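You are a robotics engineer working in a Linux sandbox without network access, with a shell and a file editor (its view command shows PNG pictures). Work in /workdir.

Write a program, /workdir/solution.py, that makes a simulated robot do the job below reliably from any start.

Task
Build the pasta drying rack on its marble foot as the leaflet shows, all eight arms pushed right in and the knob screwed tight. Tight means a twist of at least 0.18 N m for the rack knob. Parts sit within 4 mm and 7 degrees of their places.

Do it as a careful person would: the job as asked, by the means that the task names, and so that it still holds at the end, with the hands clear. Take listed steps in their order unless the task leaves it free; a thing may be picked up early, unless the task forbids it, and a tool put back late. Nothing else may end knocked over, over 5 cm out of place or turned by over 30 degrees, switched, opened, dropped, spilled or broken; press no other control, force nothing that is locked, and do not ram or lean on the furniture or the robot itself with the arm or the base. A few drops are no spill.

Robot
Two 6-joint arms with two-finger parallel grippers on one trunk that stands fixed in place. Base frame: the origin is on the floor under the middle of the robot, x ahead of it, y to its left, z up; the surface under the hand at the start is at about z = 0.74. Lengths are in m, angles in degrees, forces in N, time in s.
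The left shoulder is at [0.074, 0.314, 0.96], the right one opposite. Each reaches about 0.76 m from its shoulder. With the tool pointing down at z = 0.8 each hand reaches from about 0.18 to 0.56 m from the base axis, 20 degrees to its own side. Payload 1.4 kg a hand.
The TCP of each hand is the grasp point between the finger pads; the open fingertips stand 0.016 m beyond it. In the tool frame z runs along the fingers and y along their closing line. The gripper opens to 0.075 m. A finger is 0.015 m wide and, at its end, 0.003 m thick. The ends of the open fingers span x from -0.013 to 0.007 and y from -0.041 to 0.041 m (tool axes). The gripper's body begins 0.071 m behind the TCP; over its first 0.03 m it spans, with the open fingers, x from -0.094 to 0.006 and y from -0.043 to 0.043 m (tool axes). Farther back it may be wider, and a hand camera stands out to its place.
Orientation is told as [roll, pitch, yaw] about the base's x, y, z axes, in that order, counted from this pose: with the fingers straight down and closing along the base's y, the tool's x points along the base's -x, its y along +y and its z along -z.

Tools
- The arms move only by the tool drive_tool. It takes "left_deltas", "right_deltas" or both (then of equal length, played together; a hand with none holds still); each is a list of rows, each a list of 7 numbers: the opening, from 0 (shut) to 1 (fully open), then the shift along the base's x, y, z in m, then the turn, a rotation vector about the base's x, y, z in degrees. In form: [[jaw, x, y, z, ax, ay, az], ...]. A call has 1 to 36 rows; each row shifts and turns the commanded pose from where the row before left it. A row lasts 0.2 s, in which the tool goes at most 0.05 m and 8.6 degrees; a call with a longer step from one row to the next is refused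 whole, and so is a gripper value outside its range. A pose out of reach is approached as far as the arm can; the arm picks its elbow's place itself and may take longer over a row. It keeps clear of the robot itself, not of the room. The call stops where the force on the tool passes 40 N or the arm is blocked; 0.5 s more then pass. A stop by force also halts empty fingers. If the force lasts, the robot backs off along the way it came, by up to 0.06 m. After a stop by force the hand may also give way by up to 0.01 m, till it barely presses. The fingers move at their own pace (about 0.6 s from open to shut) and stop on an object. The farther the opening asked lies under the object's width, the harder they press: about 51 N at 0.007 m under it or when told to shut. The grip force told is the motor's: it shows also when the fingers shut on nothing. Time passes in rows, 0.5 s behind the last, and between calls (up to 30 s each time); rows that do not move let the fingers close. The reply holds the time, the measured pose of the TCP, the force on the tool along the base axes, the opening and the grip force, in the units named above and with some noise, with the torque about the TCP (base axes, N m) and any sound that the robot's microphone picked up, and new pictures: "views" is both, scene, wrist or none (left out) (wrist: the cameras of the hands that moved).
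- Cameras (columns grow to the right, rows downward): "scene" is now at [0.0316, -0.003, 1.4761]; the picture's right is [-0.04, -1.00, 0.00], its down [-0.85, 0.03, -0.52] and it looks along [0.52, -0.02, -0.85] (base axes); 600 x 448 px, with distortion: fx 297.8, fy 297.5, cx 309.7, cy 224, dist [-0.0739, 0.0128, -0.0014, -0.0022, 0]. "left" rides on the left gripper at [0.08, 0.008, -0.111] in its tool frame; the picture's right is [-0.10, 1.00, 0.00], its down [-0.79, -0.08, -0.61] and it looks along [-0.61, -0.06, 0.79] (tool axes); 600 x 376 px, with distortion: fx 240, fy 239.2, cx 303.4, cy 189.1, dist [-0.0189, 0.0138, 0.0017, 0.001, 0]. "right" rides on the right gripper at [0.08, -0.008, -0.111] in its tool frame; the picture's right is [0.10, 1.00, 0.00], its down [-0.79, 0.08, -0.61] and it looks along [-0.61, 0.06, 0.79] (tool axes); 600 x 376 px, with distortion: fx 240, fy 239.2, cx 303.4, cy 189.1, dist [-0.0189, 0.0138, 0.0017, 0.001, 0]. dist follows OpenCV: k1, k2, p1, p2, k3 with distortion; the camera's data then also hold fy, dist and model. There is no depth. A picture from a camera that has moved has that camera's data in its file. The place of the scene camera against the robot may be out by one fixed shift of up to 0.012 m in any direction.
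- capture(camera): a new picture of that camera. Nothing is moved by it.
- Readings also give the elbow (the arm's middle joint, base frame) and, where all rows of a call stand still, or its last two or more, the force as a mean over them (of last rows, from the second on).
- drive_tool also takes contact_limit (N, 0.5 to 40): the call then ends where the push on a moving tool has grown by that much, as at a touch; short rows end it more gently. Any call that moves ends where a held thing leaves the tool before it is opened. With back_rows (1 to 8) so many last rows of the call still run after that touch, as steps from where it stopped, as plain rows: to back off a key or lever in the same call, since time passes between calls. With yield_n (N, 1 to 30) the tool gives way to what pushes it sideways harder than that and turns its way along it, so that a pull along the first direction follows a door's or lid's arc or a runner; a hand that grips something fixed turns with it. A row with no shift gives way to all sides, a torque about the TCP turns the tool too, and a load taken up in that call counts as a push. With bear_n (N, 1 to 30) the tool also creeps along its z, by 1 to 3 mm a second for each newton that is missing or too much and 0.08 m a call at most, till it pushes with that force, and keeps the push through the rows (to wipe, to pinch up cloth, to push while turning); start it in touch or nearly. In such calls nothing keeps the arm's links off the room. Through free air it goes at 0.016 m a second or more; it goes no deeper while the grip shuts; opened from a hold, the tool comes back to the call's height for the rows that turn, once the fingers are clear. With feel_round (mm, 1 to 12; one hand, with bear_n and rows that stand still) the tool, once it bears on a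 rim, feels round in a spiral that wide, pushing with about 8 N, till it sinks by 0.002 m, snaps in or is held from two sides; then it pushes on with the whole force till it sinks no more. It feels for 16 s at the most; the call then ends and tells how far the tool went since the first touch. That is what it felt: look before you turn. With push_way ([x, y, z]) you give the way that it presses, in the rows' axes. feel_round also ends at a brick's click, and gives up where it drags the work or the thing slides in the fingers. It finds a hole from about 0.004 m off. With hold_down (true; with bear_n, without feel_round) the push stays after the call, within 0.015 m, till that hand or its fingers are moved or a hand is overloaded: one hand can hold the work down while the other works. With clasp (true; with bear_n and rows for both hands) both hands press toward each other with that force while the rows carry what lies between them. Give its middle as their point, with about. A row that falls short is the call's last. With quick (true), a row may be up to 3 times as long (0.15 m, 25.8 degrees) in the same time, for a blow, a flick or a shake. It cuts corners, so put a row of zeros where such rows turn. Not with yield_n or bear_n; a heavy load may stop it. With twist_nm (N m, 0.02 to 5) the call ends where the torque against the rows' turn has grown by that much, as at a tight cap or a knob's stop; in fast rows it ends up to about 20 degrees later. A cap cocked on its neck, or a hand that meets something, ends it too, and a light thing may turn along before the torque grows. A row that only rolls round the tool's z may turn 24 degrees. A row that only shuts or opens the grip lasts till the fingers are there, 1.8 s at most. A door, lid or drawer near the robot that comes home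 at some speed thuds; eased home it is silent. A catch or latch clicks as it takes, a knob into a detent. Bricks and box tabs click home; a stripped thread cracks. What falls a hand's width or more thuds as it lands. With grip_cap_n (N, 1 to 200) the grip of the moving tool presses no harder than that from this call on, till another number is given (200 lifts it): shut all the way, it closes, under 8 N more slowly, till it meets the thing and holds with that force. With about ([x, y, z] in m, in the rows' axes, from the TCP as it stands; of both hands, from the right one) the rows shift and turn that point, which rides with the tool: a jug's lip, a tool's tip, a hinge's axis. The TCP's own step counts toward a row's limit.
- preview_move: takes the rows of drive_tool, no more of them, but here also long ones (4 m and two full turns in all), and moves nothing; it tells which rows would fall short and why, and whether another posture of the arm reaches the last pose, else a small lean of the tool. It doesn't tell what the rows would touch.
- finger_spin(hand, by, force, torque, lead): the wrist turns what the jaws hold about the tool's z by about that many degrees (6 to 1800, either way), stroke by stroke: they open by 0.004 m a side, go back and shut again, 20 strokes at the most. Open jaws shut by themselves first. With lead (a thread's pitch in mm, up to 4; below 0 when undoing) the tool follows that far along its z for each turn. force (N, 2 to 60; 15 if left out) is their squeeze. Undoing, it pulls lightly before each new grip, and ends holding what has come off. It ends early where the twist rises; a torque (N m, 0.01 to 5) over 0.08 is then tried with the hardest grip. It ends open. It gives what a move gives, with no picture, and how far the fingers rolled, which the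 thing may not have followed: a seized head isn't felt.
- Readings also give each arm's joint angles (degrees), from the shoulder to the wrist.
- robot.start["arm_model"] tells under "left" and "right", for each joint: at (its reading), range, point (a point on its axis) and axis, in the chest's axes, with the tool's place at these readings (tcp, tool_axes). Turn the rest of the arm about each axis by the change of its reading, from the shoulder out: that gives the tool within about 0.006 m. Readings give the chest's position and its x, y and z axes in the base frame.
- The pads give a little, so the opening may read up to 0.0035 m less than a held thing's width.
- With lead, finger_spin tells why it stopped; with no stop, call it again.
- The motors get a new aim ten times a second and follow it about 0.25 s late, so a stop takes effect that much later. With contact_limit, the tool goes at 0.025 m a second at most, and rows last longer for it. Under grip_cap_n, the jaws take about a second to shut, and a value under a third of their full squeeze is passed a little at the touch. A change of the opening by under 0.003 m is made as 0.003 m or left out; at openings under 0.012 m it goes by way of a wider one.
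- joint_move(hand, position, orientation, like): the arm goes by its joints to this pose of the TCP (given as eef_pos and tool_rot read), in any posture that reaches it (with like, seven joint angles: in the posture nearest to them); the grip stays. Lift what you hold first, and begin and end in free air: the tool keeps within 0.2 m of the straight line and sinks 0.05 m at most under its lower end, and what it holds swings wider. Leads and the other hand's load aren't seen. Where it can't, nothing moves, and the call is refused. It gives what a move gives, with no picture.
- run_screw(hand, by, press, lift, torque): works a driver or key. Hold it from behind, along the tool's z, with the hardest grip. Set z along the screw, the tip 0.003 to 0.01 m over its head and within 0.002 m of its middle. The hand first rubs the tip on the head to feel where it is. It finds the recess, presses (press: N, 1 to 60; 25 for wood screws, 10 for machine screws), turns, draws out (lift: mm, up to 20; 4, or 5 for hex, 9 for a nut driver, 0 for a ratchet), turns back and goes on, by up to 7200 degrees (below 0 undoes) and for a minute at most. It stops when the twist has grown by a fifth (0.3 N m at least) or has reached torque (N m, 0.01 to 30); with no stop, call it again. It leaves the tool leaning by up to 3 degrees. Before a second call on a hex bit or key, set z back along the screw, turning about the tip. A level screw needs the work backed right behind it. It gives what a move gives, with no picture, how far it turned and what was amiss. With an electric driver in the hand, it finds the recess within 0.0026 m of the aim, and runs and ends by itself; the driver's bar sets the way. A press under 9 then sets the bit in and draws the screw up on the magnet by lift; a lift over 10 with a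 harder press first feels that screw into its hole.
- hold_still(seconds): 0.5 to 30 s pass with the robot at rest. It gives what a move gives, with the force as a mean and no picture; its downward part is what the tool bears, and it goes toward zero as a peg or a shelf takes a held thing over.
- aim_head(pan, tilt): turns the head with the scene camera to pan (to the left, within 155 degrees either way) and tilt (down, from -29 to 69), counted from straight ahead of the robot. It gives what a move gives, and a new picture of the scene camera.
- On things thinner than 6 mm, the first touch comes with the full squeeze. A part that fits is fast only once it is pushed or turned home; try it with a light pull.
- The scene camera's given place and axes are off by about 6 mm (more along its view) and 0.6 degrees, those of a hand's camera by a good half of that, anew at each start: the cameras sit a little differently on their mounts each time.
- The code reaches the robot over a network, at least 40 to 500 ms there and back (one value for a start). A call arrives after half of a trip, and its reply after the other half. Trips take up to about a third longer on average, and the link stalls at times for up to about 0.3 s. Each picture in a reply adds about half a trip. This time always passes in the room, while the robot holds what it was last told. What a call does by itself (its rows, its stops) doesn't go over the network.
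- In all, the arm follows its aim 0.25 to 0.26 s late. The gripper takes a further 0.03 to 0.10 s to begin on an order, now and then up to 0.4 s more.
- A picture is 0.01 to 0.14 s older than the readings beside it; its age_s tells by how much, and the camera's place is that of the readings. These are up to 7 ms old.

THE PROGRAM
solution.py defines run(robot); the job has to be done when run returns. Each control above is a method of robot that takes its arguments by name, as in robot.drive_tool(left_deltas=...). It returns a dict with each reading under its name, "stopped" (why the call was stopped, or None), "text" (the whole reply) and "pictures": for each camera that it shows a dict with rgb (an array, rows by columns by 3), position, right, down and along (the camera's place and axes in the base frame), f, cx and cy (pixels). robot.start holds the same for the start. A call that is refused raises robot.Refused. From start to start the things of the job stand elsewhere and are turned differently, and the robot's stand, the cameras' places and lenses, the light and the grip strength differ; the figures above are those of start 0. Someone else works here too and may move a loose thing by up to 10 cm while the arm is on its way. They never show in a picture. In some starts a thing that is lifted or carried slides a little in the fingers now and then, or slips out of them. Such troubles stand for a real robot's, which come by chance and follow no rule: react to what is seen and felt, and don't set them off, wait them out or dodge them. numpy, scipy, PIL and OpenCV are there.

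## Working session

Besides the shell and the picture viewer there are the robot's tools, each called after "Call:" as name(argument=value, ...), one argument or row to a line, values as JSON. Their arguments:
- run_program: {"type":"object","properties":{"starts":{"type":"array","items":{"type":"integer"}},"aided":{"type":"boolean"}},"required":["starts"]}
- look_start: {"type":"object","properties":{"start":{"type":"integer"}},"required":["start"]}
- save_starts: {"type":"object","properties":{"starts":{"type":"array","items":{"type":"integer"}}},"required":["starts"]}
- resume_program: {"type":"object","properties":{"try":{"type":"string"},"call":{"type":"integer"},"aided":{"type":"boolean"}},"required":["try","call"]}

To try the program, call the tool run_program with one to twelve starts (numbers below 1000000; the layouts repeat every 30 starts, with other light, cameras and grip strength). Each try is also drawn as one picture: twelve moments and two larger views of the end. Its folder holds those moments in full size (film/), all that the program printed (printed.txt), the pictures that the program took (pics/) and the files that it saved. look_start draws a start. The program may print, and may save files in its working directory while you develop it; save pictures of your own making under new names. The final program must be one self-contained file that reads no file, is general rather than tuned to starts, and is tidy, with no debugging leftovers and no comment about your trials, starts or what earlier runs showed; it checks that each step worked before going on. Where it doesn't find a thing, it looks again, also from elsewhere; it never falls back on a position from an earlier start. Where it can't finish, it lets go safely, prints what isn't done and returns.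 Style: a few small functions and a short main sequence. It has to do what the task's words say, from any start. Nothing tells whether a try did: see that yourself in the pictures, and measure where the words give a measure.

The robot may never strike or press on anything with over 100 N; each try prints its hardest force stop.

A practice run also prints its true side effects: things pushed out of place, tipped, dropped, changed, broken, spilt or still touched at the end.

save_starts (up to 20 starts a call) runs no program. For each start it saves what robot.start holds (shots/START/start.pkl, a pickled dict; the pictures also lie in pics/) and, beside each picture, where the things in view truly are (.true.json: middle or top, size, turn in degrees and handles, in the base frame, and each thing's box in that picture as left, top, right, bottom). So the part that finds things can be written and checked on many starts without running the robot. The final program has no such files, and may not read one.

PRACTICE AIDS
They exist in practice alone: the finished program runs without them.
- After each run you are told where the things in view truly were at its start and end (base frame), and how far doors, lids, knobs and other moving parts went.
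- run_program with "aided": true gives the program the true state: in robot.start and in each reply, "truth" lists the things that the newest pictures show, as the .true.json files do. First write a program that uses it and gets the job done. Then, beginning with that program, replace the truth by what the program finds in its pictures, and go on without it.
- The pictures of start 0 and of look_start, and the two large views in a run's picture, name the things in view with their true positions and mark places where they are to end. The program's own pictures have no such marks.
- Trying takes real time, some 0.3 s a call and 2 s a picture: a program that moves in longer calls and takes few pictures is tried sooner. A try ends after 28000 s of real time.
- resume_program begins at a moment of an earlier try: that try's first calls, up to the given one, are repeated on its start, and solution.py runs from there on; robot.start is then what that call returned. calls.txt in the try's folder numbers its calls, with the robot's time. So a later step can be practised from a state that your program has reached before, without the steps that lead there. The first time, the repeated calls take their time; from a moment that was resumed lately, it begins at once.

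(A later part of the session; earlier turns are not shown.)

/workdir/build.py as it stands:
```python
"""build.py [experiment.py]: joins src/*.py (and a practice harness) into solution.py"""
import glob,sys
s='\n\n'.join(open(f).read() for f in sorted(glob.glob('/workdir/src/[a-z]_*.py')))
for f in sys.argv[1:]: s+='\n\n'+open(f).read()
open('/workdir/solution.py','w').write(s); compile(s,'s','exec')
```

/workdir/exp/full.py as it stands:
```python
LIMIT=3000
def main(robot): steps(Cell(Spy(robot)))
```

```bash
cd /workdir && cat src/g_cell.py src/h_hand.py
```

```text
# ---------------------------------------------------------------- the robot at its table


class Trouble(Exception):
    """A step did not work out."""


class OutOfReach(Trouble):
    """An arm cannot get to where it should."""


class Lost(Trouble):
    """A part is not where it was thought to be."""

    def __init__(self, part):
        super().__init__(f"the {part.name} is not where it was")
        self.part = part


def tool_at(position, head, pitch, roll=0.0):
    """A tool pose: fingers tilted by pitch from straight down toward the heading, then rolled about themselves."""
    return frame(position, turn(Z * head) @ turn(Y * -pitch) @ TOOL_DOWN @ turn(Z * roll))


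def shifted(pose, shift):
    return frame(pose[:3, 3] + shift, pose[:3, :3])


def swung(pose, centre, angle):
    """The pose turned about the upright through a point."""
    return frame(centre, turn(Z * angle)) @ frame(-np.asarray(centre)) @ pose


def span(stops):
    """The length of a way through these postures, in degrees."""
    return np.abs(np.diff(stops, axis=0) * [1.5, 1.5, 1.5, 1, 1, 0.7]).max(1, initial=0).sum()


def short_way(first, last, free):
    """Postures that lead from the first to the last by free stretches, found by growing ways from both ends."""
    if free(first, last):
        return [first, last]
    random, trees, found = np.random.default_rng(0), ([[first]], [[last]]), []
    for attempt in range(700):
        stop = first + (last - first) * random.random() + random.normal(0, min(6 + attempt / 8, 30), 6)
        stop, links = np.clip(stop, JOINT_RANGE[:, 0] + 6, JOINT_RANGE[:, 1] - 6), []
        for ways in trees:
            way = min(ways, key=lambda way: span(way) + 1.5 * span([way[-1], stop]))
            if free(way[-1], stop):
                links.append(way + [stop])
                ways.append(links[-1])
        if len(links) == 2:
            found.append(links[0] + links[1][-2::-1])
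            if len(found) >= 8 or attempt > 200:
                break
    return min(found, key=span, default=None)


class Cell:
    """The robot's arms and cameras, and the parts found so far."""

    def __init__(self, robot):
        self.robot, self.belief = robot, Belief()
        self.left, self.right = self.arms = [Arm(self.belief, name, robot.start) for name in ("left", "right")]
        self.head = Body(self.belief, "scene")
        self.parts, self.rack, self.greys = [], {}, {}
        self.table = self.site = None
        self.random, self.setbacks = np.random.default_rng(0), 0
        for name, data in robot.start["pictures"].items():
            self.greys[name] = Picture(data).grey

    def on(self, holder):
        return [part for part in self.parts if part.rides_on(holder)]

    def loose(self, name=None):
        """The parts that lie about, the nearest first."""
        return sorted((part for part in self.parts if part.holder is None and name in (None, part.name)),
                      key=lambda part: part.position[0])

    def other(self, arm):
        return self.left if arm is self.right else self.right

    def call(self, control, **arguments):
        try:
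            reply = getattr(self.robot, control)(**arguments)
        except self.robot.Refused as refusal:
            raise Trouble(f"{control} was refused: {refusal}") from None
        for arm in self.arms:
            if arm.name + "_eef_pos" in reply:
                arm.take_readings(reply)
        for arm in self.arms:
            if arm.load and arm.gap < arm.width - 0.005:
                part, arm.load = arm.load, None
                self.parts.remove(part)
                raise Lost(part)
        return reply

    # ------------------------------------------------------------ seeing

    def picture(self, camera):
        picture = Picture(self.call("capture", camera=camera.name)["pictures"][camera.name], self.greys[camera.name])
        self.greys[camera.name] = picture.grey
        if camera.holder is not None:
            camera.holder.now_at(picture.pose @ inv(camera.holder.mount))
        return picture

    def view(self, camera, picture, without=None):
        back = inv(camera.pose)
        solids = [planes @ inv(back @ part.pose) for part in self.parts if part is not without
                  for planes in part.shape.solids]
        balls = moved(np.vstack([arm.balls() for arm in self.arms]), back) + [0, 0, 0, 0.001]
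        return View(picture, solids, balls[balls[:, 2] > 2.2 * balls[:, 3]])

    def measure(self, camera, picture, part, shape=None):
        """Learns from a part's outline. True if it is there, False if it is not, None if it is out of sight."""
        def relative():
            return inv(camera.pose) @ part.pose
        root, gain = self.belief.doubt(relative, part.slots ^ camera.slots)
        fit = Fit(self.view(camera, picture, part), shape or part.shape, relative(), root)
        self.fit = fit
        if fit.count < 14:
            return None
        if fit.quality < 0.42 or np.linalg.norm(fit.x) > 6:
            return False
        self.belief.learn(gain, fit)
        return True

    def missing(self):
        """How many parts of each kind are not accounted for."""
        counts = {name: kind.count - sum(part.name == name for part in self.parts) for name, kind in KINDS.items()}
        return {name: count for name, count in counts.items() if count}

    def covered(self, camera, picture):
        """The pixels whose wood belongs to known parts."""
        whole = picture.silhouette([c for part in self.parts for c in part.shape.at(inv(camera.pose) @ part.pose).corners])
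        return whole | band(whole, 0, 1.5)

    def survey(self):
        """Turns the head to the table, and finds the table and the parts on it."""
        reply = self.call("aim_head", pan=-8, tilt=56)
        picture = Picture(reply["pictures"]["scene"], self.greys["scene"])
        self.head.place(None, picture.pose, spreads(7, 0.6))
        self.table = table_top(picture, picture.pose)
        self.search(self.head, picture)

    def take_stock(self, camera, doubted=None):
        """Measures the loose parts in view and looks for missing ones. A doubted part is sought anew unless it is plain."""
        picture = self.picture(camera)
        for part in sorted(self.loose(), key=lambda part: part.shape is not FOOT):
            if part is doubted and (part.name.endswith("hub") or not self.measure(camera, picture, part)):
                self.parts.remove(part)
            elif part is not doubted:
                self.measure(camera, picture, part)
        self.search(camera, picture)

    def search(self, camera, picture):
        """Looks for missing parts in a picture, and adds them, the plainest first."""
        for least in (1.55, 1.25):
            view, covered = self.view(camera, picture), self.covered(camera, picture)
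            fits = [(name, fit) for name, count in self.missing().items()
                    for fit in sightings(KINDS[name], view, camera.pose, covered, self.table, count + 3)]
            while fits:
                merits = [merit(KINDS[name], picture, fit, covered) for name, fit in fits]
                name, fit = fits[np.argmax(merits)]
                if max(merits) < least:
                    break
                self.add(name, camera.pose @ fit.pose)
                L('found', name, '%.2f' % max(merits), vs_truth(self.parts[-1]))
                self.measure(camera, picture, self.parts[-1])
                fits = [pair for pair, value in zip(fits, merits)
                        if value >= least and pair[0] in self.missing() and pair[1] is not fit]
                covered = self.covered(camera, picture)

    def add(self, name, pose):
        part = Body(self.belief, name, KINDS[name].shape)
        if name == "marble foot":
            part.place(None, standing(*pose[:2, 3], TABLE, bearing(pose[:3, 0])), 6 * ON_TABLE * [1, 1, 0.2, 0.2, 0.2, 1])
        else:
            part.place(None, pose, 1.3 * KINDS[name].spread)
        self.parts.append(part)

    def look(self, camera, *parts):
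        picture = self.picture(camera)
        return [self.measure(camera, picture, part) for part in parts]

    def confirm(self, cameras, part, *others):
        """Makes sure that at least one of the cameras sees a part where it should be."""
        if not any([self.look(camera, *others, part)[-1] for camera in cameras]):
            raise Lost(part)

    # ------------------------------------------------------------ room to move

    def clearance_test(self, arm, ignore=(), gap=None, floor=BOARD_TOP):
        """A function telling how near the arm, with what it holds, comes to anything at a tool pose."""
        held = self.on(arm)
        points = np.vstack([np.zeros((0, 3))] + [carry(inv(arm.pose) @ part.pose, part.shape.edges[::7, :3])
                                                 for part in held if part not in ignore])
        solids = [planes @ inv(part.pose) for part in self.parts if part not in held and part not in ignore
                  for planes in part.shape.solids] + [STAND, np.array([[0, 0, 1, -floor]])]
        starts, planes = np.cumsum([0] + [len(s) for s in solids[:-1]]), np.vstack(solids)
        others = self.other(arm).balls()

        def clearance(pose):
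            balls = np.vstack([arm.balls(pose, gap), np.c_[carry(pose, points), np.zeros(len(points))]])
            apart = np.maximum.reduceat(balls[:, :3] @ planes[:, :3].T + planes[:, 3], starts, 1).min(1)
            apart = np.minimum(apart, (cdist(balls[:, :3], others[:, :3]) - others[:, 3]).min(1) - 0.01)
            return (apart - balls[:, 3]).min()
        return clearance

    def route(self, arm, goal):
        """Tool poses to the goal along straight stretches of joint travel that keep clear of everything."""
        clearance = self.clearance_test(arm)
        ends = [(pose[:3, 3], clearance(pose) - 0.003) for pose in (arm.pose, goal)]
        farthest = max(0.72, arm.pose[0, 3] + 0.02, goal[0, 3] + 0.02)

        def stretch(a, b):
            return (linkage(joints, arm.side)[0] for joints in np.linspace(a, b, int(span([a, b]) / 4) + 2)[1:])

        def free(a, b):
            return all(pose[0, 3] < farthest and clearance(pose) > min(
                0.022, *(room + 0.15 * np.linalg.norm(pose[:3, 3] - end) for end, room in ends))
                for pose in stretch(a, b))

        stops = short_way(*(joints_for(pose, arm.side)[0] for pose in (arm.pose, goal)), free)
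        if stops is None:
            raise OutOfReach(f"no free way for the {arm.name} arm")
        return [pose for a, b in zip(stops, stops[1:]) for pose in stretch(a, b)]

    # ------------------------------------------------------------ moving

    def rows(self, arm, poses, pace):
        rows, read = [], arm.read
        for pose in poses:
            step = step_between(read, read := arm.reading_for(pose))
            count = max(1, int(np.ceil(max(np.linalg.norm(step[:3]), np.linalg.norm(step[3:]) / 180) / pace)))
            rows += [[arm.jaw, *(step / count).tolist()]] * count
        return rows

    def drive(self, arm, poses, pace=0.04, **options):
        """Takes the tool through the poses, by at most pace (m) a row. Gives the reason if it was stopped."""
        rows = self.rows(arm, poses, pace) + [[arm.jaw, 0, 0, 0, 0, 0, 0]] * 2
        for first in range(0, len(rows), 36):
            reply = self.call("drive_tool", **{arm.name + "_deltas": rows[first:first + 36]}, **options)
            if reply["stopped"] or "out of reach" in reply["text"]:
                return reply["stopped"] or "out of reach"
        return None

    def travel(self, arm, goal):
        stopped = self.drive(arm, self.route(arm, goal))
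        if stopped:
            raise Trouble(f"the {arm.name} arm was stopped: {stopped}")

    def stay(self, arm, seconds, **options):
        rows = [[arm.jaw, 0, 0, 0, 0, 0, 0]] * int(np.clip(seconds / 0.2, 1, 36))
        return self.call("drive_tool", **{arm.name + "_deltas": rows}, **options)

    def set_jaw(self, arm, gap, **options):
        arm.jaw = gap / FULL_GAP
        self.stay(arm, 0, **options)

    def park(self, arm):
        aside = tool_at((0.19, 0.56 * arm.side, 0.99), 50 * arm.side, 15)
        if np.linalg.norm(step_between(arm.pose, aside)[:3]) > 0.03:
            self.travel(arm, aside)
# ---------------------------------------------------------------- finding, taking and bringing things

IN_HAND = spreads(np.array([1.2, 0.3, 1.2]), np.array([0.4, 1.5, 0.4]))
SLIDE = spreads(np.array([2.0, 0.0, 2.0]), np.array([0.0, 3.0, 0.0]))
LOOKOUTS = ((0.35, -0.45), (0.62, -0.4), (0.66, -0.1), (0.33, -0.12), (0.35, 0.3), (0.62, 0.35), (0.66, 0.05))


def bearing_from(arm, point):
    return bearing(point - shoulder(arm.side))


def yaw_of(part):
    return bearing(part.pose[:3, 0])


def hand_heading(pose):
    return bearing(pose[:3, 2] - pose[:3, 0])


def behind(pose, distance):
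    return pose @ frame(-Z * distance)


def spare(arm, pose):
    return joints_for(arm.reading_for(pose), arm.side)[1]


def tool_for(arm, part, pose):
    """Where the tool must be for the part that it holds to be at that pose."""
    return pose @ inv(part.pose) @ arm.pose


def cheapest(cell, arm, options, ignore=(), gap=None, floor=BOARD_TOP, margin=0.002):
    """Of (cost, poses, choice) options, the choice whose poses are all in reach and have room, at least cost."""
    clearance, best = cell.clearance_test(arm, ignore, gap, floor), (np.inf, None)
    options = [(cost + cell.random.random() * 8 * cell.setbacks, poses, choice) for cost, poses, choice in options]
    for cost, poses, choice in sorted(options, key=lambda option: option[0]):
        if cost >= best[0]:
            break
        if min(joints_for(pose, arm.side)[1] for pose in poses) > -8:
            reach = min(spare(arm, pose) for pose in poses)
            room = min(clearance(pose) for pose in poses) if reach > 2 else -1
            if room > -0.008:
                cost += 3 * max(0, 12 - reach) + 1e4 * max(0, margin - room) + 500 * max(0, margin + 0.012 - room)
                best = min(best, (cost, choice), key=lambda pair: pair[0])
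    if best[1] is None:
        raise OutOfReach(f"the {arm.name} arm has no way to reach there")
    return best[1]


def glide(cell, arm, pose, pace=0.015):
    stopped = cell.drive(arm, [pose], pace)
    if stopped:
        raise Trouble(f"the {arm.name} arm was stopped: {stopped}")


def settle(cell, arm, goal, within=0.001):
    """Creeps to a goal, since the soft joints leave the tool a little off its command."""
    for share in (1.0, 0.7, 0.5, 0.5):
        miss = step_between(arm.pose, goal)
        if np.linalg.norm(miss[:3]) < within and np.linalg.norm(miss[3:]) < 700 * within:
            return
        glide(cell, arm, nudged(arm.pose, share * miss))


def watch(cell, arm, point, head, pitch, distance=0.14):
    """Puts an idle hand where its camera sees the point from about that direction."""
    options = [(abs(swing) + abs(tilt) + 400 * far, [pose], pose)
               for swing in (0, -15, 15, -30, 30, -45, 45, -70, 70) for tilt in (0, -10, 10, -20, 20, 30)
               for far in (0, 0.03, 0.06) for pose in [behind(tool_at(point, head + swing, pitch + tilt), distance + far)]]
    arm.jaw = 1.0
    cell.travel(arm, cheapest(cell, arm, options, gap=FULL_GAP, margin=0.025))


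def look_round(cell):
    """Has the cameras search the table for missing parts, from one place after another."""
    yield
    for arm in cell.arms:
        cell.park(arm)
    cell.take_stock(cell.head)
    yield
    for x, y in LOOKOUTS:
        arm, spot = cell.left if y > 0 else cell.right, np.array([x, y, TABLE])
        if arm.load is None:
            with suppress(OutOfReach):
                watch(cell, arm, spot, bearing_from(arm, spot), 25, 0.2)
                cell.take_stock(arm.camera)
                yield


def find(cell, arm, name):
    """A loose part of that name, just seen from close by."""
    for _ in look_round(cell):
        for part in cell.loose(name)[:3]:
            middle = carry(part.pose, part.shape.edges[:, :3].mean(0))
            watch(cell, arm, middle, bearing_from(arm, middle), 25, 0.22 if part.shape in (FOOT, POST) else 0.13)
            known = [other for other in cell.loose(name) if other is not part]
            cell.take_stock(arm.camera, part)
            for found in cell.loose(name):
                if found not in known and np.linalg.norm(found.position - part.position) < 0.2:
                    return found
    raise Trouble(f"the {name} was not found")


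def close_in(cell, arm, part, grip, gap):
    """Brings the open fingers around a part, looking on the way."""
    arm.jaw = gap / FULL_GAP
    cell.travel(arm, behind(part.pose @ grip, 0.08))
    for distance in (0.04, 0.003):
        cell.confirm([arm.camera], part)
        glide(cell, arm, behind(part.pose @ grip, distance))
    settle(cell, arm, part.pose @ grip, 0.0015)


def shut_on(cell, arm, part, grip, width):
    """Shuts the fingers on a part, which they centre and square between them."""
    off = step_between(np.eye(4), inv(arm.pose) @ part.pose @ grip) * [1, 0, 1, 0, 1, 0]
    cell.set_jaw(arm, 0.0)
    if abs(arm.gap - width) > 0.004:
        cell.set_jaw(arm, min(width + 0.015, FULL_GAP))
        raise Lost(part)
    part.place(arm, arm.pose @ nudged(np.eye(4), off) @ inv(grip), IN_HAND, about=(0, 0, 0))
    arm.load, arm.width = part, width


def take(cell, arm, name, grips_of, width, gap):
    """Picks up a part of that name by the best of its (cost, tool pose) grips, unless the hand holds it already."""
    if arm.load is None:
        part = find(cell, arm, name)
        floor = np.clip(part.shape.at(part.pose).edges[:, 2].min(), TABLE, BOARD_TOP)
        options = [(cost, [behind(pose, back) for back in (0, 0.03, 0.08)], pose) for cost, pose in grips_of(part)]
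        grip = inv(part.pose) @ cheapest(cell, arm, options, [part], gap, floor)
        close_in(cell, arm, part, grip, gap)
        shut_on(cell, arm, part, grip, width)
        cell.drive(arm, [shifted(arm.pose, Z * 0.025), behind(shifted(arm.pose, Z * 0.04), 0.03)], 0.012)
        cell.look(arm.camera, part)
    return arm.load


def hold_in_view(cell, cameras, part, *targets):
    """Measures a carried part, which may have slid in the fingers, and what it is brought to."""
    part.loosen(SLIDE)
    seen = np.array([cell.look(camera, *targets, part) for camera in cameras]) == 1
    if not seen[:, -1].any():
        part.loosen(4 * SLIDE)
        cell.confirm(cameras, part)
    if not seen[:, :-1].any():
        raise Lost(targets[0])


def line_up(cell, arm, part, target, seat, lift, cameras, within):
    """Holds a part that far short of its seat on the target, until the cameras agree that it is in line."""
    for _ in range(4):
        settle(cell, arm, shifted(tool_for(arm, part, target.pose @ seat), lift), within)
        for camera in cameras:
            cell.look(camera, target, part)
        miss = step_between(part.pose, shifted(target.pose @ seat, lift))
        aside, askew = np.linalg.norm(np.cross(miss[:3], unit(lift))), np.linalg.norm(miss[3:])
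        L('line up', mm(miss))
        if aside < within and askew < 1.2:
            return
    if aside > 0.002 or askew > 3:
        raise Trouble(f"the {part.name} could not be lined up")


def release(cell, arm, holder, pose, spread, gap, about=None):
    """Opens the fingers, and notes where the part should come to rest."""
    arm.load.place(holder, pose, spread, about)
    arm.load = None
    cell.set_jaw(arm, gap)


def draw_back(cell, arm, back, up):
    glide(cell, arm, shifted(arm.pose, up * Z - back * heading(hand_heading(arm.pose))))
```

```bash
cd /workdir && cat src/i_job.py src/j_main.py
```

```text
# ---------------------------------------------------------------- foot and post

IN_SOCKET = spreads(0.4, np.array([0.6, 0.6, 2.5]))
ON_POST = spreads(np.array([0.5, 0.5, 0.8]), np.array([1.8, 1.8, 3.0]))
IN_HOLE = spreads(0.7, 1.5)
UPWARD = spreads(np.array([0, 0, 3.0]), 0)


def learn_arms(cell):
    """Finds the parts, and learns the arms' flaws from pictures of the foot in different postures."""
    for arm in cell.arms:
        cell.park(arm)
    cell.survey()
    for arm in cell.arms:
        foot = find(cell, arm, "marble foot")
        for swing, pitch, roll, distance in ((0, 45, 0, 0.17), (40, 60, 30, 0.14), (-40, 60, -30, 0.14),
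                                             (0, 75, 0, 0.28), (-25, 30, 50, 0.13), (25, 35, -50, 0.2)):
            centre = foot.position + Z * BLOCK_TOP
            pose = behind(tool_at(centre, bearing_from(arm, centre) + swing, pitch, roll), distance)
            if spare(arm, pose) > 4 and cell.clearance_test(arm)(pose) > 0.02:
                cell.travel(arm, pose)
                cell.confirm([arm.camera], foot)
        cell.park(arm)
    cell.take_stock(cell.head)


def choose_site(cell):
    """A free place between the two boards where both hands can work."""
    left = np.median([part.position[1] for part in cell.loose("rack arm")] or [0.28])
    right = np.median([part.position[1] for part in cell.loose("rack post")] or [-0.3])
    others = np.vstack([part.shape.at(part.pose).edges[:, :3] for part in cell.loose() if part.shape is not FOOT])

    def cost(site):
        room = cdist([site], others).min()
        return np.hypot(site[1] - (left + right - 0.05) / 2, np.hypot(site[0] - 0.06, site[1] + 0.3) - 0.47) + 3 * max(
            0, 0.13 - room)
    return min((np.array([x, y, TABLE]) for x in np.arange(0.38, 0.58, 0.01) for y in np.arange(-0.2, 0.1, 0.01)), key=cost)


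def place_foot(cell):
    """Slides the foot to its site, square to the right arm."""
    if cell.site is None:
        cell.site = choose_site(cell)
    arm = cell.left if cell.right.load or (cell.loose("marble foot") or [cell.right])[0].pose[1, 3] > 0.05 else cell.right
    foot = find(cell, arm, "marble foot")
    angle, options = wrap(bearing_from(cell.right, cell.site) - yaw_of(foot), 90), []
    for head in yaw_of(foot) + np.arange(0, 360, 90):
        for pitch in (25, 35, 45, 52):
            start = tool_at(foot.position + Z * 0.046, head, pitch)
            end = tool_at(cell.site + Z * 0.046, head + angle, pitch)
            options.append((pitch / 5, [start, shifted(start, Z * 0.07), end, shifted(end, Z * 0.07)], start))
    grip = inv(foot.pose) @ cheapest(cell, arm, options, [foot], FULL_GAP)
    close_in(cell, arm, foot, grip, FULL_GAP)
    shut_on(cell, arm, foot, grip, 0.056)
    cell.look(arm.camera, foot)
    glide(cell, arm, shifted(swung(arm.pose, foot.position, angle), (cell.site - foot.position) * [1, 1, 0]), 0.012)
    release(cell, arm, None, standing(*foot.position[:2], TABLE, yaw_of(foot)), 2 * ON_TABLE, FULL_GAP)
    draw_back(cell, arm, 0, 0.07)
    cell.confirm([arm.camera], foot)
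    if np.linalg.norm(foot.position - cell.site) > 0.03:
        raise Trouble("the foot did not come along")
    cell.rack = {"marble foot": foot}


def best_seat(cell, arm, part, base, height, period, lifts):
    """The upright pose on a base, turned as the fit allows, that suits the holding hand best."""
    options = []
    for angle in range(0, 360, period):
        seat = standing(0, 0, height, angle)
        tool = tool_for(arm, part, base.pose @ seat)
        cost = abs(wrap(hand_heading(tool) - bearing_from(arm, base.position))) / 3
        options.append((cost, [shifted(tool, Z * up) for up in lifts], seat))
    return cheapest(cell, arm, options, cell.parts)


def above_seat(part, base, seat):
    return (inv(base.pose @ seat) @ part.pose)[2, 3]


def post_grips(post):
    return [(abs(along - 0.125) * 1000 + 2 * pitch,
             tool_at(carry(post.pose, Z * along) + Z * 0.001, bearing(post.pose[:3, 2]), pitch))
            for along in (0.11, 0.118, 0.125, 0.135) for pitch in (-7, -3, 2)]


def fit_post(cell):
    """Sets the post's tenon into the socket, and lets it slide home between loose fingers."""
    if not cell.rack:
        place_foot(cell)
    arm, eye, foot = cell.right, cell.left.camera, cell.rack["marble foot"]
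    post = take(cell, arm, "rack post", post_grips, 0.028, 0.042)
    seat = best_seat(cell, arm, post, foot, SOCKET_FLOOR, 90, (0, 0.06))
    cell.travel(arm, shifted(tool_for(arm, post, foot.pose @ seat), Z * 0.06))
    watch(cell, cell.left, foot.position + Z * 0.085, hand_heading(arm.pose) - 90, 40)
    hold_in_view(cell, [eye, arm.camera], post, foot)
    line_up(cell, arm, post, foot, seat, Z * 0.034, [eye], 0.001)
    glide(cell, arm, shifted(tool_for(arm, post, foot.pose @ seat), Z * 0.018), 0.004)
    hold_in_view(cell, [eye], post, foot)
    L('to go', mm(step_between(post.pose, foot.pose @ seat)))
    if above_seat(post, foot, seat) > BLOCK_TOP - SOCKET_FLOOR - 0.002:
        raise Trouble("the post did not enter the socket")
    release(cell, arm, foot, foot.pose @ seat, IN_SOCKET, 0.036)
    cell.set_jaw(arm, 0.06)
    draw_back(cell, arm, 0.06, 0.03)
    confirm_seated(cell, post, foot, seat)


def confirm_seated(cell, part, base, seat):
    part.loosen(UPWARD)
    cell.confirm([cell.left.camera, cell.right.camera], part, base)
    L('seated', mm(step_between(part.pose, base.pose @ seat)))
    if above_seat(part, base, seat) > 0.0025:
        raise Trouble(f"the {part.name} is not down on its seat")
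    cell.rack[part.name] = part


# ---------------------------------------------------------------- hubs, spacer, washer and knob

# height of its middle on the post, degrees after which its fit repeats, width, height of the pads over its middle
RINGS = {"light hub": (SHOULDER + 0.015, 90, 0.06, 0.005), "wooden spacer": (SHOULDER + 0.05, 30, 0.034, 0.008),
         "dark hub": (SHOULDER + 0.085, 90, 0.06, 0.005), "wooden washer": (SHOULDER + 0.104, 30, 0.044, 0.001),
         "rack knob": (SHOULDER + 0.123, 10, 0.034, 0.0)}


def ring_grips(part):
    """Grips from behind and above; flatter ones, with the fingertips only, reach farther."""
    _, period, _, pads = RINGS[part.name]
    holes = 45 * (part.name == "dark hub")
    return [(cost + 2000 * up + 6 * (period == 90 and angle % 90 != holes),
             behind(part.pose @ tool_at(Z * (pads + up), angle, pitch), back))
            for angle in range(0, 360, 45 if period == 90 else 15) for up in (0, 0.003)
            for cost, pitch, back in ((0, 48, 0.006), (6, 42, 0.006), (5, 53, 0.006), (20, 34, 0.005), (25, 56, 0.012),
                                      (50, 56, 0.018))]


def bring_over_post(cell, name):
    """Takes a part and holds it in line with the post, just over its stud. Gives it and its seat on the post."""
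    arm, eye, post = cell.right, cell.left.camera, cell.rack["rack post"]
    height, period, width, _ = RINGS[name]
    part = take(cell, arm, name, ring_grips, width, min(width + 0.018, FULL_GAP))
    over = POST_TOP - part.shape.edges[:, 2].min() - height
    seat = best_seat(cell, arm, part, post, height, period, (min(over, 0.03), over + 0.02))
    cell.travel(arm, shifted(tool_for(arm, part, post.pose @ seat), Z * (over + 0.02)))
    watch(cell, cell.left, carry(post.pose, Z * (POST_TOP - 0.02)), hand_heading(arm.pose) - 90, 65)
    hold_in_view(cell, [eye, arm.camera], part, *(below for below in cell.rack.values() if below.shape is not FOOT))
    line_up(cell, arm, part, post, seat, Z * (over + 0.004), [eye, arm.camera], 0.0006)
    return part, seat


def slip_on(cell, name):
    """Leads a ring down the post as far as the hand has room, and lets it go."""
    arm, post = cell.right, cell.rack["rack post"]
    part, seat = bring_over_post(cell, name)
    clearance, seated = cell.clearance_test(arm, [part]), tool_for(arm, part, post.pose @ seat)
    lowest = next((up for up in np.arange(0.001, 0.06, 0.002) if clearance(shifted(seated, Z * up)) > 0.002), 0.06)
    if name == "wooden washer":
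        lowest = min(lowest, 0.008)
    cell.drive(arm, [shifted(seated, Z * lowest)], 0.006, contact_limit=14)
    part.loosen(SLIDE)
    cell.look(cell.left.camera, post, part)
    L('lowest', lowest, 'to go', mm(step_between(part.pose, post.pose @ seat)))
    if above_seat(part, post, seat) > lowest + 0.007:
        raise Trouble(f"the {name} did not go over the post")
    release(cell, arm, post, post.pose @ seat, ON_POST, min(arm.width + 0.02, FULL_GAP))
    draw_back(cell, arm, 0.05, 0.03)
    confirm_seated(cell, part, post, seat)


def set_knob(cell):
    """Sets the knob onto the stud."""
    arm, post = cell.right, cell.rack["rack post"]
    knob, seat = bring_over_post(cell, "rack knob")
    start = shifted(seat, Z * 0.008)
    glide(cell, arm, shifted(tool_for(arm, knob, post.pose @ start), -Z * 0.002), 0.002)
    knob.loosen(SLIDE)
    cell.look(cell.left.camera, post, knob)
    L('to go', mm(step_between(knob.pose, post.pose @ start)))
    if above_seat(knob, post, start) > 0.003:
        raise Trouble("the knob did not go onto the stud")
    release(cell, arm, post, post.pose @ start, spreads(0.5, 1.0), 0.045)
    draw_back(cell, arm, 0.05, 0.03)
    cell.confirm([cell.left.camera, arm.camera], knob, post)
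    cell.rack[knob.name] = knob


def tighten_knob(cell):
    """Turns the knob stroke by stroke, until two strokes in a row end against its twist."""
    arm, post, knob = cell.right, cell.rack["rack post"], cell.rack["rack knob"]
    middle, stops = bearing_from(arm, post.position), 0

    def grip(head):
        return behind(tool_at(knob.position - Z * 0.001, head, 48), 0.004)
    close_in(cell, arm, knob, inv(knob.pose) @ grip(middle), 0.045)
    for _ in range(40):
        cell.drive(arm, [grip(head) for head in np.linspace(hand_heading(arm.pose), middle + 50, 15)], 0.045)
        cell.set_jaw(arm, 0.0)
        if abs(arm.gap - 0.034) > 0.004:
            raise Lost(knob)
        stopped = cell.drive(arm, [grip(head) for head in np.linspace(middle + 50, middle - 50, 45 if stops else 22)[1:]],
                             0.045, twist_nm=0.3)
        turned = middle + 50 - hand_heading(arm.pose)
        L('stroke', round(turned), stopped, G.reply['right_torque'])
        stops = stops + 1 if stopped and "torque" in stopped else 0
        cell.set_jaw(arm, 0.045)
        knob.rest = shifted(knob.rest, -Z * min(THREAD_PITCH * turned / 360, knob_gap(cell) + 0.0005))
        if stops >= 2 and turned < 25:
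            break
    draw_back(cell, arm, 0.05, 0.03)
    knob.loosen(UPWARD)
    cell.confirm([cell.left.camera, arm.camera], knob, cell.rack["dark hub"], cell.rack["wooden washer"])
    L('knob gap', knob_gap(cell))
    if stops < 2 or knob_gap(cell) > 0.002:
        raise Trouble("the knob is not tight")


def knob_gap(cell):
    return above_seat(cell.rack["rack knob"], cell.rack["wooden washer"], frame(Z * 0.019))


# ---------------------------------------------------------------- the arms

DROOP = frame(X * 0.07, turn(Y * -3)) @ frame(-X * 0.07)


def holes_of(hub):
    """The seats of a hub's four arms; their x runs into the holes."""
    skew = 45 if hub.name == "dark hub" else 0
    return [standing(0, 0, 0, skew + 90 * k) @ frame(X * (HUB_FACE + ARM_END - HOLE_DEPTH), turn(Z * 180))
            for k in range(4)]


def dowel_in(cell, hub, seat):
    return next((part for part in cell.on(hub) if np.linalg.norm(part.position - carry(hub.pose, seat[:3, 3])) < 0.04), None)


def dowel_grips(dowel):
    """Grips behind the middle, from either end."""
    return [(abs(pitch - 45) + abs(lean) / 2 + 2000 * up,
             behind(frame(dowel.position - 0.025 * tip, turn(tip * lean)) @ tool_at(Z * up, bearing(tip), pitch), 0.005))
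            for tip in (dowel.pose[:3, 0], -dowel.pose[:3, 0]) for pitch in (38, 45, 50)
            for lean in range(-30, 31, 10) for up in (0, 0.002)]


def take_dowel(cell):
    """Takes a dowel, and counts its x toward the fingertips and its z upward from them."""
    arm = cell.left
    dowel = take(cell, arm, "rack arm", dowel_grips, 0.012, 0.026)
    tip = dowel.pose[:3, 0] * np.sign(dowel.pose[:3, 0] @ arm.pose[:3, 2])
    up = unit(np.cross(tip, arm.pose[:3, 1]))
    dowel.rest = dowel.rest @ frame(rotation=dowel.pose[:3, :3].T @ np.c_[tip, np.cross(up, tip), up])
    return dowel


def turn_rack(cell, last, angle):
    """Turns the rack by its top, by a stroke that ends with the hand at about that heading."""
    arm, foot = cell.right, cell.rack["marble foot"]
    handle = cell.rack.get("dark hub", cell.rack["rack post"])
    height, gap = (SPINDLE_TOP - 0.016, 0.04) if handle.shape is POST else (0.009, FULL_GAP)
    flats = 90 * round((last - min(angle, 90) - yaw_of(handle)) / 90)
    close_in(cell, arm, handle, behind(tool_at(Z * height, flats, 48), 0.004), gap)
    cell.set_jaw(arm, 0.0)
    angle, start, centre = min(angle, 97), arm.pose, foot.position
    home = np.clip(cell.site - centre, -0.015, 0.015) * [1, 1, 0]
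    cell.drive(arm, [shifted(swung(start, centre, share * (angle + 5)), share * home)
                     for share in np.linspace(0, 1, int(abs(angle) / 5.5) + 2)[1:]], 0.034)
    cell.drive(arm, [swung(arm.pose, centre, -3)])
    angle = wrap(hand_heading(arm.pose) - hand_heading(start)) - 2
    foot.place(None, standing(*(centre + home)[:2], TABLE, yaw_of(foot) + angle), ON_TABLE * [4, 4, 0.4, 0.8, 0.8, 4])
    for part in cell.on(foot):
        part.jostle()
    cell.set_jaw(arm, gap)
    glide(cell, arm, behind(arm.pose, 0.05))


def present(cell, hub, seats):
    """Turns the nearest of these holes toward the left hand, and has the right hand watch it. Gives its seat."""
    dark = hub.name == "dark hub"
    last = bearing_from(cell.right, cell.site) + (50 if dark else 42)
    way = last - (135 if dark else 90)
    for _ in range(5):
        angle, seat = min((((way - bearing((hub.pose @ seat)[:3, 0]) + 20) % 360 - 20, seat) for seat in seats),
                          key=lambda pair: pair[0])
        if abs(angle) < 14:
            break
        turn_rack(cell, last, angle)
    head = bearing((hub.pose @ seat)[:3, 0])
    cell.right.jaw = 1.0
    cell.travel(cell.right, behind(tool_at(hub.position + Z * 0.045 - 0.02 * heading(head), head + 90, 48), 0.06))
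    cell.confirm([cell.right.camera], hub, cell.rack["rack post"], cell.rack["marble foot"])
    return seat


def short_by(dowel, hub, seat):
    """How far a dowel is from the bottom of its hole."""
    return -(inv(hub.pose @ seat) @ dowel.pose)[0, 3]


def gauge(cell, camera, picture, dowel, seat):
    """Measures how deep a dowel sits, by its free end."""
    dowel.loosen(np.r_[0.003 * np.abs(seat[:3, 0]), 0, 0, 0])
    return [cell.measure(camera, picture, dowel, shape) for shape in (FREE_END, DOWEL)]


def push_home(cell, hub, dowel, seat):
    """Pushes the held dowel in, so far that the rack's play is taken up, and lets go."""
    arm, eye = cell.left, cell.right.camera
    way = (hub.pose @ seat)[:3, 0]
    glide(cell, arm, shifted(tool_for(arm, dowel, hub.pose @ seat), way * 0.008), 0.003)
    L('pushed', short_by(dowel, hub, seat))
    release(cell, arm, hub, hub.pose @ seat @ DROOP, IN_HOLE, 0.03, about=carry(seat, X * 0.07))
    glide(cell, arm, behind(arm.pose, 0.06))
    for part in cell.rack.values():
        part.loosen(0.5 * part.slack)
    picture = cell.picture(eye)
    cell.measure(eye, picture, hub)
    seen = gauge(cell, eye, picture, dowel, seat) + cell.look(arm.camera, hub, dowel)[1:]
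    L('in', mm(-(inv(hub.pose @ seat) @ dowel.pose)[:3, 3]))
    if not any(seen):
        cell.parts.remove(dowel)
        raise Lost(dowel)


def fit_dowel(cell, hub, seats):
    arm, eye = cell.left, cell.right.camera
    dowel = take_dowel(cell)
    seat = present(cell, hub, seats)
    way = (hub.pose @ seat)[:3, 0]
    cell.travel(arm, shifted(tool_for(arm, dowel, hub.pose @ seat), Z * 0.03 - way * 0.06))
    hold_in_view(cell, [arm.camera, eye], dowel, cell.rack["marble foot"], cell.rack["rack post"], hub)
    line_up(cell, arm, dowel, hub, seat, -way * 0.025, [arm.camera, eye], 0.0013)
    push_home(cell, hub, dowel, seat)


def push_again(cell, hub, seats):
    arm, seat = cell.left, present(cell, hub, seats)
    dowel, grip = dowel_in(cell, hub, seat), behind(tool_at(-0.025 * X, 0, 45), 0.005)
    close_in(cell, arm, dowel, grip, 0.03)
    shut_on(cell, arm, dowel, grip, 0.012)
    cell.look(arm.camera, dowel)
    push_home(cell, hub, dowel, seat)


def fit_arms(cell, name):
    """Fills the holes of a hub, and pushes again on any arm that stands out."""
    hub = cell.rack[name]
    for _ in range(10):
        dowels = [(dowel_in(cell, hub, seat), seat) for seat in holes_of(hub)]
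        short = [seat for dowel, seat in dowels if dowel and short_by(dowel, hub, seat) > 0.0016]
        empty = [seat for dowel, seat in dowels if dowel is None]
        if short and cell.left.load is None:
            push_again(cell, hub, short)
        elif empty:
            fit_dowel(cell, hub, empty)
        else:
            return
    raise Trouble(f"not all arms are right in the {name}")


def check_arms(cell):
    """Looks at the whole rack from above, and sees to any arm that is not right in."""
    for arm in cell.arms:
        cell.park(arm)
    picture = cell.picture(cell.head)
    for part in cell.rack.values():
        cell.measure(cell.head, picture, part)
    for name in ("light hub", "dark hub"):
        hub = cell.rack[name]
        for seat in holes_of(hub):
            dowel = dowel_in(cell, hub, seat)
            if dowel and gauge(cell, cell.head, picture, dowel, seat) == [False, False]:
                cell.parts.remove(dowel)
            L('check', dowel and round(1000 * short_by(dowel, hub, seat), 1))
    for name in ("light hub", "dark hub"):
        fit_arms(cell, name)
# ---------------------------------------------------------------- the job

STEPS = (("finding the parts", learn_arms), ("placing the foot", place_foot), ("the post", fit_post),
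         ("the light hub", slip_on, "light hub"), ("the lower arms", fit_arms, "light hub"),
         ("the spacer", slip_on, "wooden spacer"), ("the dark hub", slip_on, "dark hub"),
         ("the upper arms", fit_arms, "dark hub"), ("the washer", slip_on, "wooden washer"),
         ("the knob", set_knob), ("tightening the knob", tighten_knob), ("the last check of the arms", check_arms))


def back_off(cell, arm):
    """Frees a hand from whatever it is near, keeping what it carries."""
    if arm.load is None and arm.jaw == 0:
        cell.set_jaw(arm, min(arm.gap + 0.015, FULL_GAP))
    clearance = cell.clearance_test(arm)
    if clearance(arm.pose) < 0.02:
        ways = [behind(arm.pose, 0.05), shifted(arm.pose, Z * 0.05),
                shifted(arm.pose, -0.05 * heading(hand_heading(arm.pose)))]
        cell.drive(arm, [max(ways, key=lambda pose: clearance(pose) + min(spare(arm, pose), 0))], 0.012)


def persist(cell, step, *arguments):
    """Does a step, beginning it anew after a setback."""
    for cell.setbacks in range(7):
        try:
            return step(cell, *arguments)
        except Trouble as trouble:
            L('TROUBLE', repr(trouble), [f.name for f in traceback.extract_tb(trouble.__traceback__)][1:])
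            reason = str(trouble)
            if isinstance(trouble, Lost) and list(cell.rack.values()) == [trouble.part]:
                cell.rack = {}
        for arm in cell.arms:
            with suppress(Trouble):
                back_off(cell, arm)
    raise Trouble(reason)


def clear_hands(cell):
    for arm in cell.arms:
        with suppress(Trouble):
            back_off(cell, arm)
            cell.park(arm)


def run(robot):
    cell = Cell(robot)
    for index, (_, step, *arguments) in enumerate(STEPS):
        try:
            persist(cell, step, *arguments)
        except Trouble as trouble:
            print(f"Stopped: {trouble}. Not done:", ", ".join(title for title, *_ in STEPS[index:]))
            break
    else:
        print("The rack is built: all eight arms are in and the knob is tight.")
    clear_hands(cell)
```

```bash
cd /workdir && python3 build.py exp/harness.py exp/full.py && wc -l solution.py && cat tmp/m.py tmp/base.py
```

```text
1693 solution.py
"""m.py rundir [-f] cols size k k k-k ...: overlays of measurements"""
exec(open('/workdir/tmp/base.py').read())
SHAPES={'marble foot':FOOT,'rack post':POST,'light hub':LIGHT_HUB,'dark hub':DARK_HUB,'wooden spacer':SPACER,'wooden washer':WASHER,'rack knob':KNOB,'rack arm':DOWEL}
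def load(d,k):
    rgb,at,solids,balls,name,before,after,root,cam,res=pickle.load(open(f'{d}/m/{k}.pkl','rb'))[:10]
    P=at['pose']; pic=Picture(dict(rgb=rgb,right=P[:3,0],down=P[:3,1],along=P[:3,2],position=P[:3,3],f=at['focal'][0],fy=at['focal'][1],cx=at['centre'][0]+.5,cy=at['centre'][1]+.5,dist=at['dist']),at['grey'])
    return View(pic,solids,balls),name,before,after,root,cam,res
if __name__=='__main__':
    a=sys.argv[1:]; full='-f' in a; raw='-r' in a; a=[x for x in a if x not in('-f','-r')]
    d=glob.glob('runs/'+a[0]+'*')[0] if not a[0].startswith('runs') else a[0]; cols,size=int(a[1]),int(a[2]); ks=[]
    for x in a[3:]: ks+=list(range(int(x.split('-')[0]),int(x.split('-')[-1])+1))
    ims=[];lab=[]
    for k in ks:
        v,name,before,after,root,cam,res=load(d,k); sc=1.5 if full else 3; im=bright(v.picture,sc)
        px=draw_outline(im.copy() if raw else im,v,SHAPES[name],after,sc)
        if not full:
            if not len(px): px=v.picture.pixels(carry(after,SHAPES[name].edges[:,:3]))
            c=np.clip((px.min(0)+px.max(0))/2,0,v.picture.size); h=min(max((px.max(0)-px.min(0)).max()/2+15,30),300); lo=np.maximum(c-h,0)*sc; hi=(c+h)*sc
            im=im[int(lo[1]):int(hi[1]),int(lo[0]):int(hi[0])]
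        ims.append(im if cam=='scene' else np.ascontiguousarray(im[::-1,::-1])); lab.append(f'{k} {cam} {name} {res}')
    tile(ims,cols,size,int(size*0.64) if full else size,labels=lab)
import sys; sys.path.insert(0,'/workdir')
import pickle, json, time, glob
for f in sorted(glob.glob('/workdir/src/[a-z]_*.py')): exec(compile(open(f).read(),f,'exec'))
from dev import pose as rpose, q6, Kin, Rec
np.set_printoptions(precision=2,suppress=True,linewidth=200)
def tile(ims,cols,w,h,out='tmp/a.png',labels=None):
    T=[]
    for k,im in enumerate(ims):
        s=min(w/im.shape[1],h/im.shape[0]); im=cv2.resize(im,None,fx=s,fy=s,interpolation=cv2.INTER_AREA if s<1 else cv2.INTER_CUBIC)[:h,:w]
        c=np.zeros((h,w,3),np.uint8); c[:im.shape[0],:im.shape[1]]=im
        if labels: cv2.putText(c,str(labels[k]),(4,16),0,0.5,(0,255,255),1)
        T.append(c)
    while len(T)%cols: T.append(T[0]*0)
    cv2.imwrite(out,np.vstack([np.hstack(T[i:i+cols]) for i in range(0,len(T),cols)]))
def bright(pic,sc=1,gamma=0.7):
    return cv2.resize((255*(pic.rgb[:,:,::-1]/255)**gamma).astype(np.uint8),None,fx=sc,fy=sc,interpolation=cv2.INTER_CUBIC)
def draw_balls(im,pic,B,sc):
    B=moved(B,inv(pic.pose)); m=np.zeros(im.shape[:2],np.uint8)
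    for b in B:
        if b[2]<b[3]+0.005 or np.abs(b[:2]/b[2]).max()>1.7: continue
        d=unit(b[:3]); u=unit(np.cross(d,X)); v=np.cross(d,u); a=np.linspace(0,6.28,16)[:,None]
        cv2.fillPoly(m,[((pic.pixels(b[:3]+b[3]*(u*np.cos(a)+v*np.sin(a)))+0.5)*sc).astype(np.int32)],1)
    cv2.drawContours(im,cv2.findContours(m,cv2.RETR_LIST,cv2.CHAIN_APPROX_NONE)[0],-1,(0,0,255),1)
    return im
def draw_outline(im,view,shape,pose,sc):
    o=Outline(view,shape,pose,np.eye(6)*1e-3)
    if not len(o): return o.pixels
    off,sure,drop=o.offsets(2)
    for p,d,s in zip(o.pixels,off-0.84*drop,sure):
        cv2.circle(im,tuple(np.round(((p+0.5)*sc-0.5)*16).astype(int)),int(5*sc+4),(255,0,0) if abs(d)<0.8 and s>0.3 else (0,0,255),-1,cv2.LINE_AA,4)
    return o.pixels
def true_pose(t):
    T=standing(*t['centre'],t['yaw'])
    if t['name']=='rack post': T=T@frame((0,0,0),turn(X*-90))@frame(-Z*0.1415)
    if t['name']=='marble foot': T=T@frame(-Z*0.026)
    return T
import types
def load_cp(path):
    m=types.ModuleType('sol'); sys.modules['sol']=m
    for k,v in list(globals().items()):
        if isinstance(v,type): setattr(m,k,v)
    return pickle.load(open(path,'rb'))
def mm(s): return '('+' '.join('%.1f'%v for v in np.r_[np.asarray(s[:3])*1000])+(' | '+' '.join('%.1f'%v for v in s[3:]) if len(s)>3 else '')+')'
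def named(cell,n): return [p for p in cell.parts if p.name==n]
```

Call:
run_program(
  starts=[146,139,137,148],
  aided=true,
)

```text
start 146: the program ran to its end; ended at 488 s after 242 calls; force stops 0; side effects: none; picture: runs/029_start146/film.png
truly, at the start (base frame, m): marble foot middle [0.551, -0.082, 0.766], turned -103.0 degrees; rack post middle [0.452, -0.373, 0.772], turned -93.0 degrees; light hub middle [0.582, -0.46, 0.763], turned -93.0 degrees; rack arm middle [0.326, 0.23, 0.764], turned -90.0 degrees; rack arm middle [0.362, 0.23, 0.764], turned -90.0 degrees; rack arm middle [0.402, 0.23, 0.764], turned -90.0 degrees; rack arm middle [0.44, 0.23, 0.764], turned -90.0 degrees; dark hub middle [0.479, -0.519, 0.763], turned -93.0 degrees; rack arm middle [0.478, 0.23, 0.764], turned -90.0 degrees; rack arm middle [0.516, 0.23, 0.764], turned -90.0 degrees; rack arm middle [0.554, 0.231, 0.764], turned -90.0 degrees; rack arm middle [0.592, 0.231, 0.764], turned -90.0 degrees; wooden spacer middle [0.307, -0.292, 0.76], turned 154.0 degrees; wooden washer middle [0.405, -0.505, 0.76], turned 87.0 degrees; rack knob middle [0.345, -0.42, 0.763], turned -112.0 degrees; arm board middle [0.458, 0.23, 0.751], turned -90.0 degrees
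truly, at the end (base frame, m): marble foot middle [0.484, -0.098, 0.766], turned 65.0 degrees; rack post middle [0.483, -0.099, 0.906], turned 65.0 degrees; light hub middle [0.483, -0.099, 0.943], turned 65.0 degrees; rack arm middle [0.445, -0.183, 0.937], turned 66.0 degrees; rack arm middle [0.334, -0.037, 0.746], turned -23.0 degrees; rack arm middle [0.401, -0.058, 0.937], turned -26.0 degrees; rack arm middle [0.441, 0.23, 0.764], turned -90.0 degrees; dark hub middle [0.479, -0.519, 0.763], turned -93.0 degrees; rack arm middle [0.479, 0.23, 0.764], turned -90.0 degrees; rack arm middle [0.517, 0.23, 0.764], turned -90.0 degrees; rack arm middle [0.555, 0.23, 0.764], turned -90.0 degrees; rack arm middle [0.593, 0.231, 0.764], turned -90.0 degrees; wooden spacer middle [0.307, -0.292, 0.76], turned 154.0 degrees; wooden washer middle [0.405, -0.505, 0.76], turned 87.0 degrees; rack knob middle [0.345, -0.42, 0.763], turned -112.0 degrees; arm board middle [0.459, 0.23, 0.751], turned -90.0 degrees
EXC Trouble('the left arm has no way to reach there')

start 139: the program ran to its end; ended at 622 s after 196 calls; force stops 0; side effects: none; picture: runs/029_start139/film.png
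truly, at the start (base frame, m): marble foot middle [0.487, 0.049, 0.766], turned -126.0 degrees; rack post middle [0.5, -0.205, 0.772], turned -90.0 degrees; light hub middle [0.775, -0.368, 0.755], turned 127.0 degrees; rack arm middle [0.362, 0.339, 0.764], turned -93.0 degrees; rack arm middle [0.398, 0.338, 0.764], turned -93.0 degrees; rack arm middle [0.438, 0.335, 0.764], turned -93.0 degrees; rack arm middle [0.476, 0.333, 0.764], turned -93.0 degrees; dark hub middle [0.535, -0.35, 0.763], turned -90.0 degrees; rack arm middle [0.514, 0.331, 0.764], turned -93.0 degrees; rack arm middle [0.552, 0.329, 0.764], turned -93.0 degrees; rack arm middle [0.59, 0.327, 0.764], turned -93.0 degrees; rack arm middle [0.628, 0.325, 0.764], turned -93.0 degrees; wooden spacer middle [0.569, -0.14, 0.76], turned 147.0 degrees; wooden washer middle [0.46, -0.34, 0.76], turned 90.0 degrees; rack knob middle [0.328, -0.298, 0.76], turned -60.0 degrees; hub board middle [0.5, -0.28, 0.753], turned -90.0 degrees
truly, at the end (base frame, m): marble foot middle [0.383, 0.035, 0.766], turned -135.0 degrees; rack post middle [0.383, 0.035, 0.906], turned -45.0 degrees; light hub middle [0.775, -0.368, 0.755], turned 127.0 degrees; rack arm middle [0.362, 0.339, 0.764], turned -93.0 degrees; rack arm middle [0.398, 0.338, 0.764], turned -93.0 degrees; rack arm middle [0.438, 0.335, 0.764], turned -93.0 degrees; rack arm middle [0.476, 0.333, 0.764], turned -93.0 degrees; dark hub middle [0.535, -0.35, 0.763], turned -90.0 degrees; rack arm middle [0.514, 0.331, 0.764], turned -93.0 degrees; rack arm middle [0.552, 0.329, 0.764], turned -93.0 degrees; rack arm middle [0.59, 0.327, 0.764], turned -93.0 degrees; rack arm middle [0.628, 0.325, 0.764], turned -93.0 degrees; wooden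 spacer middle [0.569, -0.14, 0.76], turned 147.0 degrees; wooden washer middle [0.46, -0.34, 0.76], turned 90.0 degrees; rack knob middle [0.328, -0.298, 0.76], turned -60.0 degrees; arm board middle [0.494, 0.332, 0.751], turned -93.0 degrees
EXC Trouble('the rack post was not found')

start 137: the program ran to its end; ended at 359 s after 150 calls; force stops 4, the hardest at 42 N; side effects: pasta post is still touched; picture: runs/029_start137/film.png
truly, at the start (base frame, m): marble foot middle [0.486, -0.157, 0.766], turned -55.0 degrees; rack post middle [0.5, -0.405, 0.772], turned -90.0 degrees; light hub middle [0.625, -0.56, 0.763], turned 50.0 degrees; rack arm middle [0.387, 0.131, 0.764], turned -92.0 degrees; rack arm middle [0.423, 0.129, 0.764], turned -92.0 degrees; rack arm middle [0.463, 0.128, 0.764], turned -92.0 degrees; rack arm middle [0.501, 0.126, 0.764], turned -92.0 degrees; dark hub middle [0.366, -0.571, 0.763], turned 82.0 degrees; rack arm middle [0.539, 0.124, 0.764], turned -92.0 degrees; rack arm middle [0.577, 0.123, 0.764], turned -92.0 degrees; rack arm middle [0.615, 0.121, 0.764], turned -92.0 degrees; rack arm middle [0.653, 0.12, 0.764], turned -92.0 degrees; wooden spacer middle [0.52, -0.475, 0.768], turned -142.0 degrees; wooden washer middle [0.46, -0.54, 0.76], turned 90.0 degrees; rack knob middle [0.381, -0.335, 0.755], turned 57.0 degrees; hub board middle [0.5, -0.48, 0.753], turned -90.0 degrees
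truly, at the end (base frame, m): marble foot middle [0.502, -0.156, 0.766], turned -72.0 degrees; rack post middle [0.501, -0.397, 0.828], turned -91.0 degrees; light hub middle [0.621, -0.558, 0.763], turned 47.0 degrees; rack arm middle [0.387, 0.131, 0.764], turned -92.0 degrees; rack arm middle [0.423, 0.129, 0.764], turned -92.0 degrees; rack arm middle [0.463, 0.128, 0.764], turned -92.0 degrees; rack arm middle [0.501, 0.126, 0.764], turned -92.0 degrees; rack arm middle [0.539, 0.124, 0.764], turned -92.0 degrees; rack arm middle [0.577, 0.123, 0.764], turned -92.0 degrees; rack arm middle [0.615, 0.121, 0.764], turned -92.0 degrees; rack arm middle [0.653, 0.12, 0.764], turned -92.0 degrees; wooden spacer middle [0.519, -0.467, 0.768], turned -143.0 degrees; wooden washer middle [0.457, -0.531, 0.76], turned 88.0 degrees; rack knob middle [0.381, -0.335, 0.755], turned 57.0 degrees; hub board middle [0.499, -0.471, 0.753], turned -92.0 degrees
EXC Trouble('the right arm has no way to reach there')

start 148: the program ran to its end; ended at 152 s after 59 calls; force stops 0; side effects: pasta post is still touched; picture: runs/029_start148/film.png
truly, at the start (base frame, m): marble foot middle [0.495, -0.003, 0.766], turned -84.0 degrees; rack post middle [0.497, -0.326, 0.772], turned -94.0 degrees; light hub middle [0.774, -0.323, 0.755], turned -54.0 degrees; rack arm middle [0.375, 0.211, 0.764], turned -79.0 degrees; rack arm middle [0.41, 0.218, 0.764], turned -79.0 degrees; rack arm middle [0.45, 0.226, 0.764], turned -79.0 degrees; rack arm middle [0.487, 0.234, 0.764], turned -79.0 degrees; dark hub middle [0.523, -0.473, 0.763], turned -94.0 degrees; rack arm middle [0.524, 0.241, 0.764], turned -79.0 degrees; rack arm middle [0.561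, 0.249, 0.764], turned -79.0 degrees; rack arm middle [0.599, 0.256, 0.764], turned -79.0 degrees; rack arm middle [0.636, 0.263, 0.764], turned -79.0 degrees; wooden spacer middle [0.496, -0.246, 0.76], turned 174.0 degrees; wooden washer middle [0.449, -0.458, 0.76], turned 86.0 degrees; rack knob middle [0.352, -0.439, 0.763], turned 109.0 degrees; hub board middle [0.492, -0.4, 0.753], turned -94.0 degrees
truly, at the end (base frame, m): marble foot middle [0.452, -0.062, 0.766], turned -59.0 degrees; rack post middle [0.499, -0.325, 0.838], turned -94.0 degrees; light hub middle [0.774, -0.323, 0.755], turned -54.0 degrees; rack arm middle [0.375, 0.211, 0.764], turned -79.0 degrees; rack arm middle [0.41, 0.218, 0.764], turned -79.0 degrees; rack arm middle [0.45, 0.226, 0.764], turned -79.0 degrees; rack arm middle [0.487, 0.234, 0.764], turned -79.0 degrees; dark hub middle [0.523, -0.473, 0.763], turned -94.0 degrees; rack arm middle [0.524, 0.241, 0.764], turned -79.0 degrees; rack arm middle [0.561, 0.249, 0.764], turned -79.0 degrees; rack arm middle [0.599, 0.256, 0.764], turned -79.0 degrees; rack arm middle [0.636, 0.263, 0.764], turned -79.0 degrees; wooden spacer middle [0.496, -0.246, 0.76], turned 174.0 degrees; wooden washer middle [0.449, -0.458, 0.76], turned 86.0 degrees; rack knob middle [0.352, -0.439, 0.763], turned 109.0 degrees; hub board middle [0.492, -0.4, 0.753], turned -94.0 degrees
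EXC Trouble('the right arm has no way to reach there')
```

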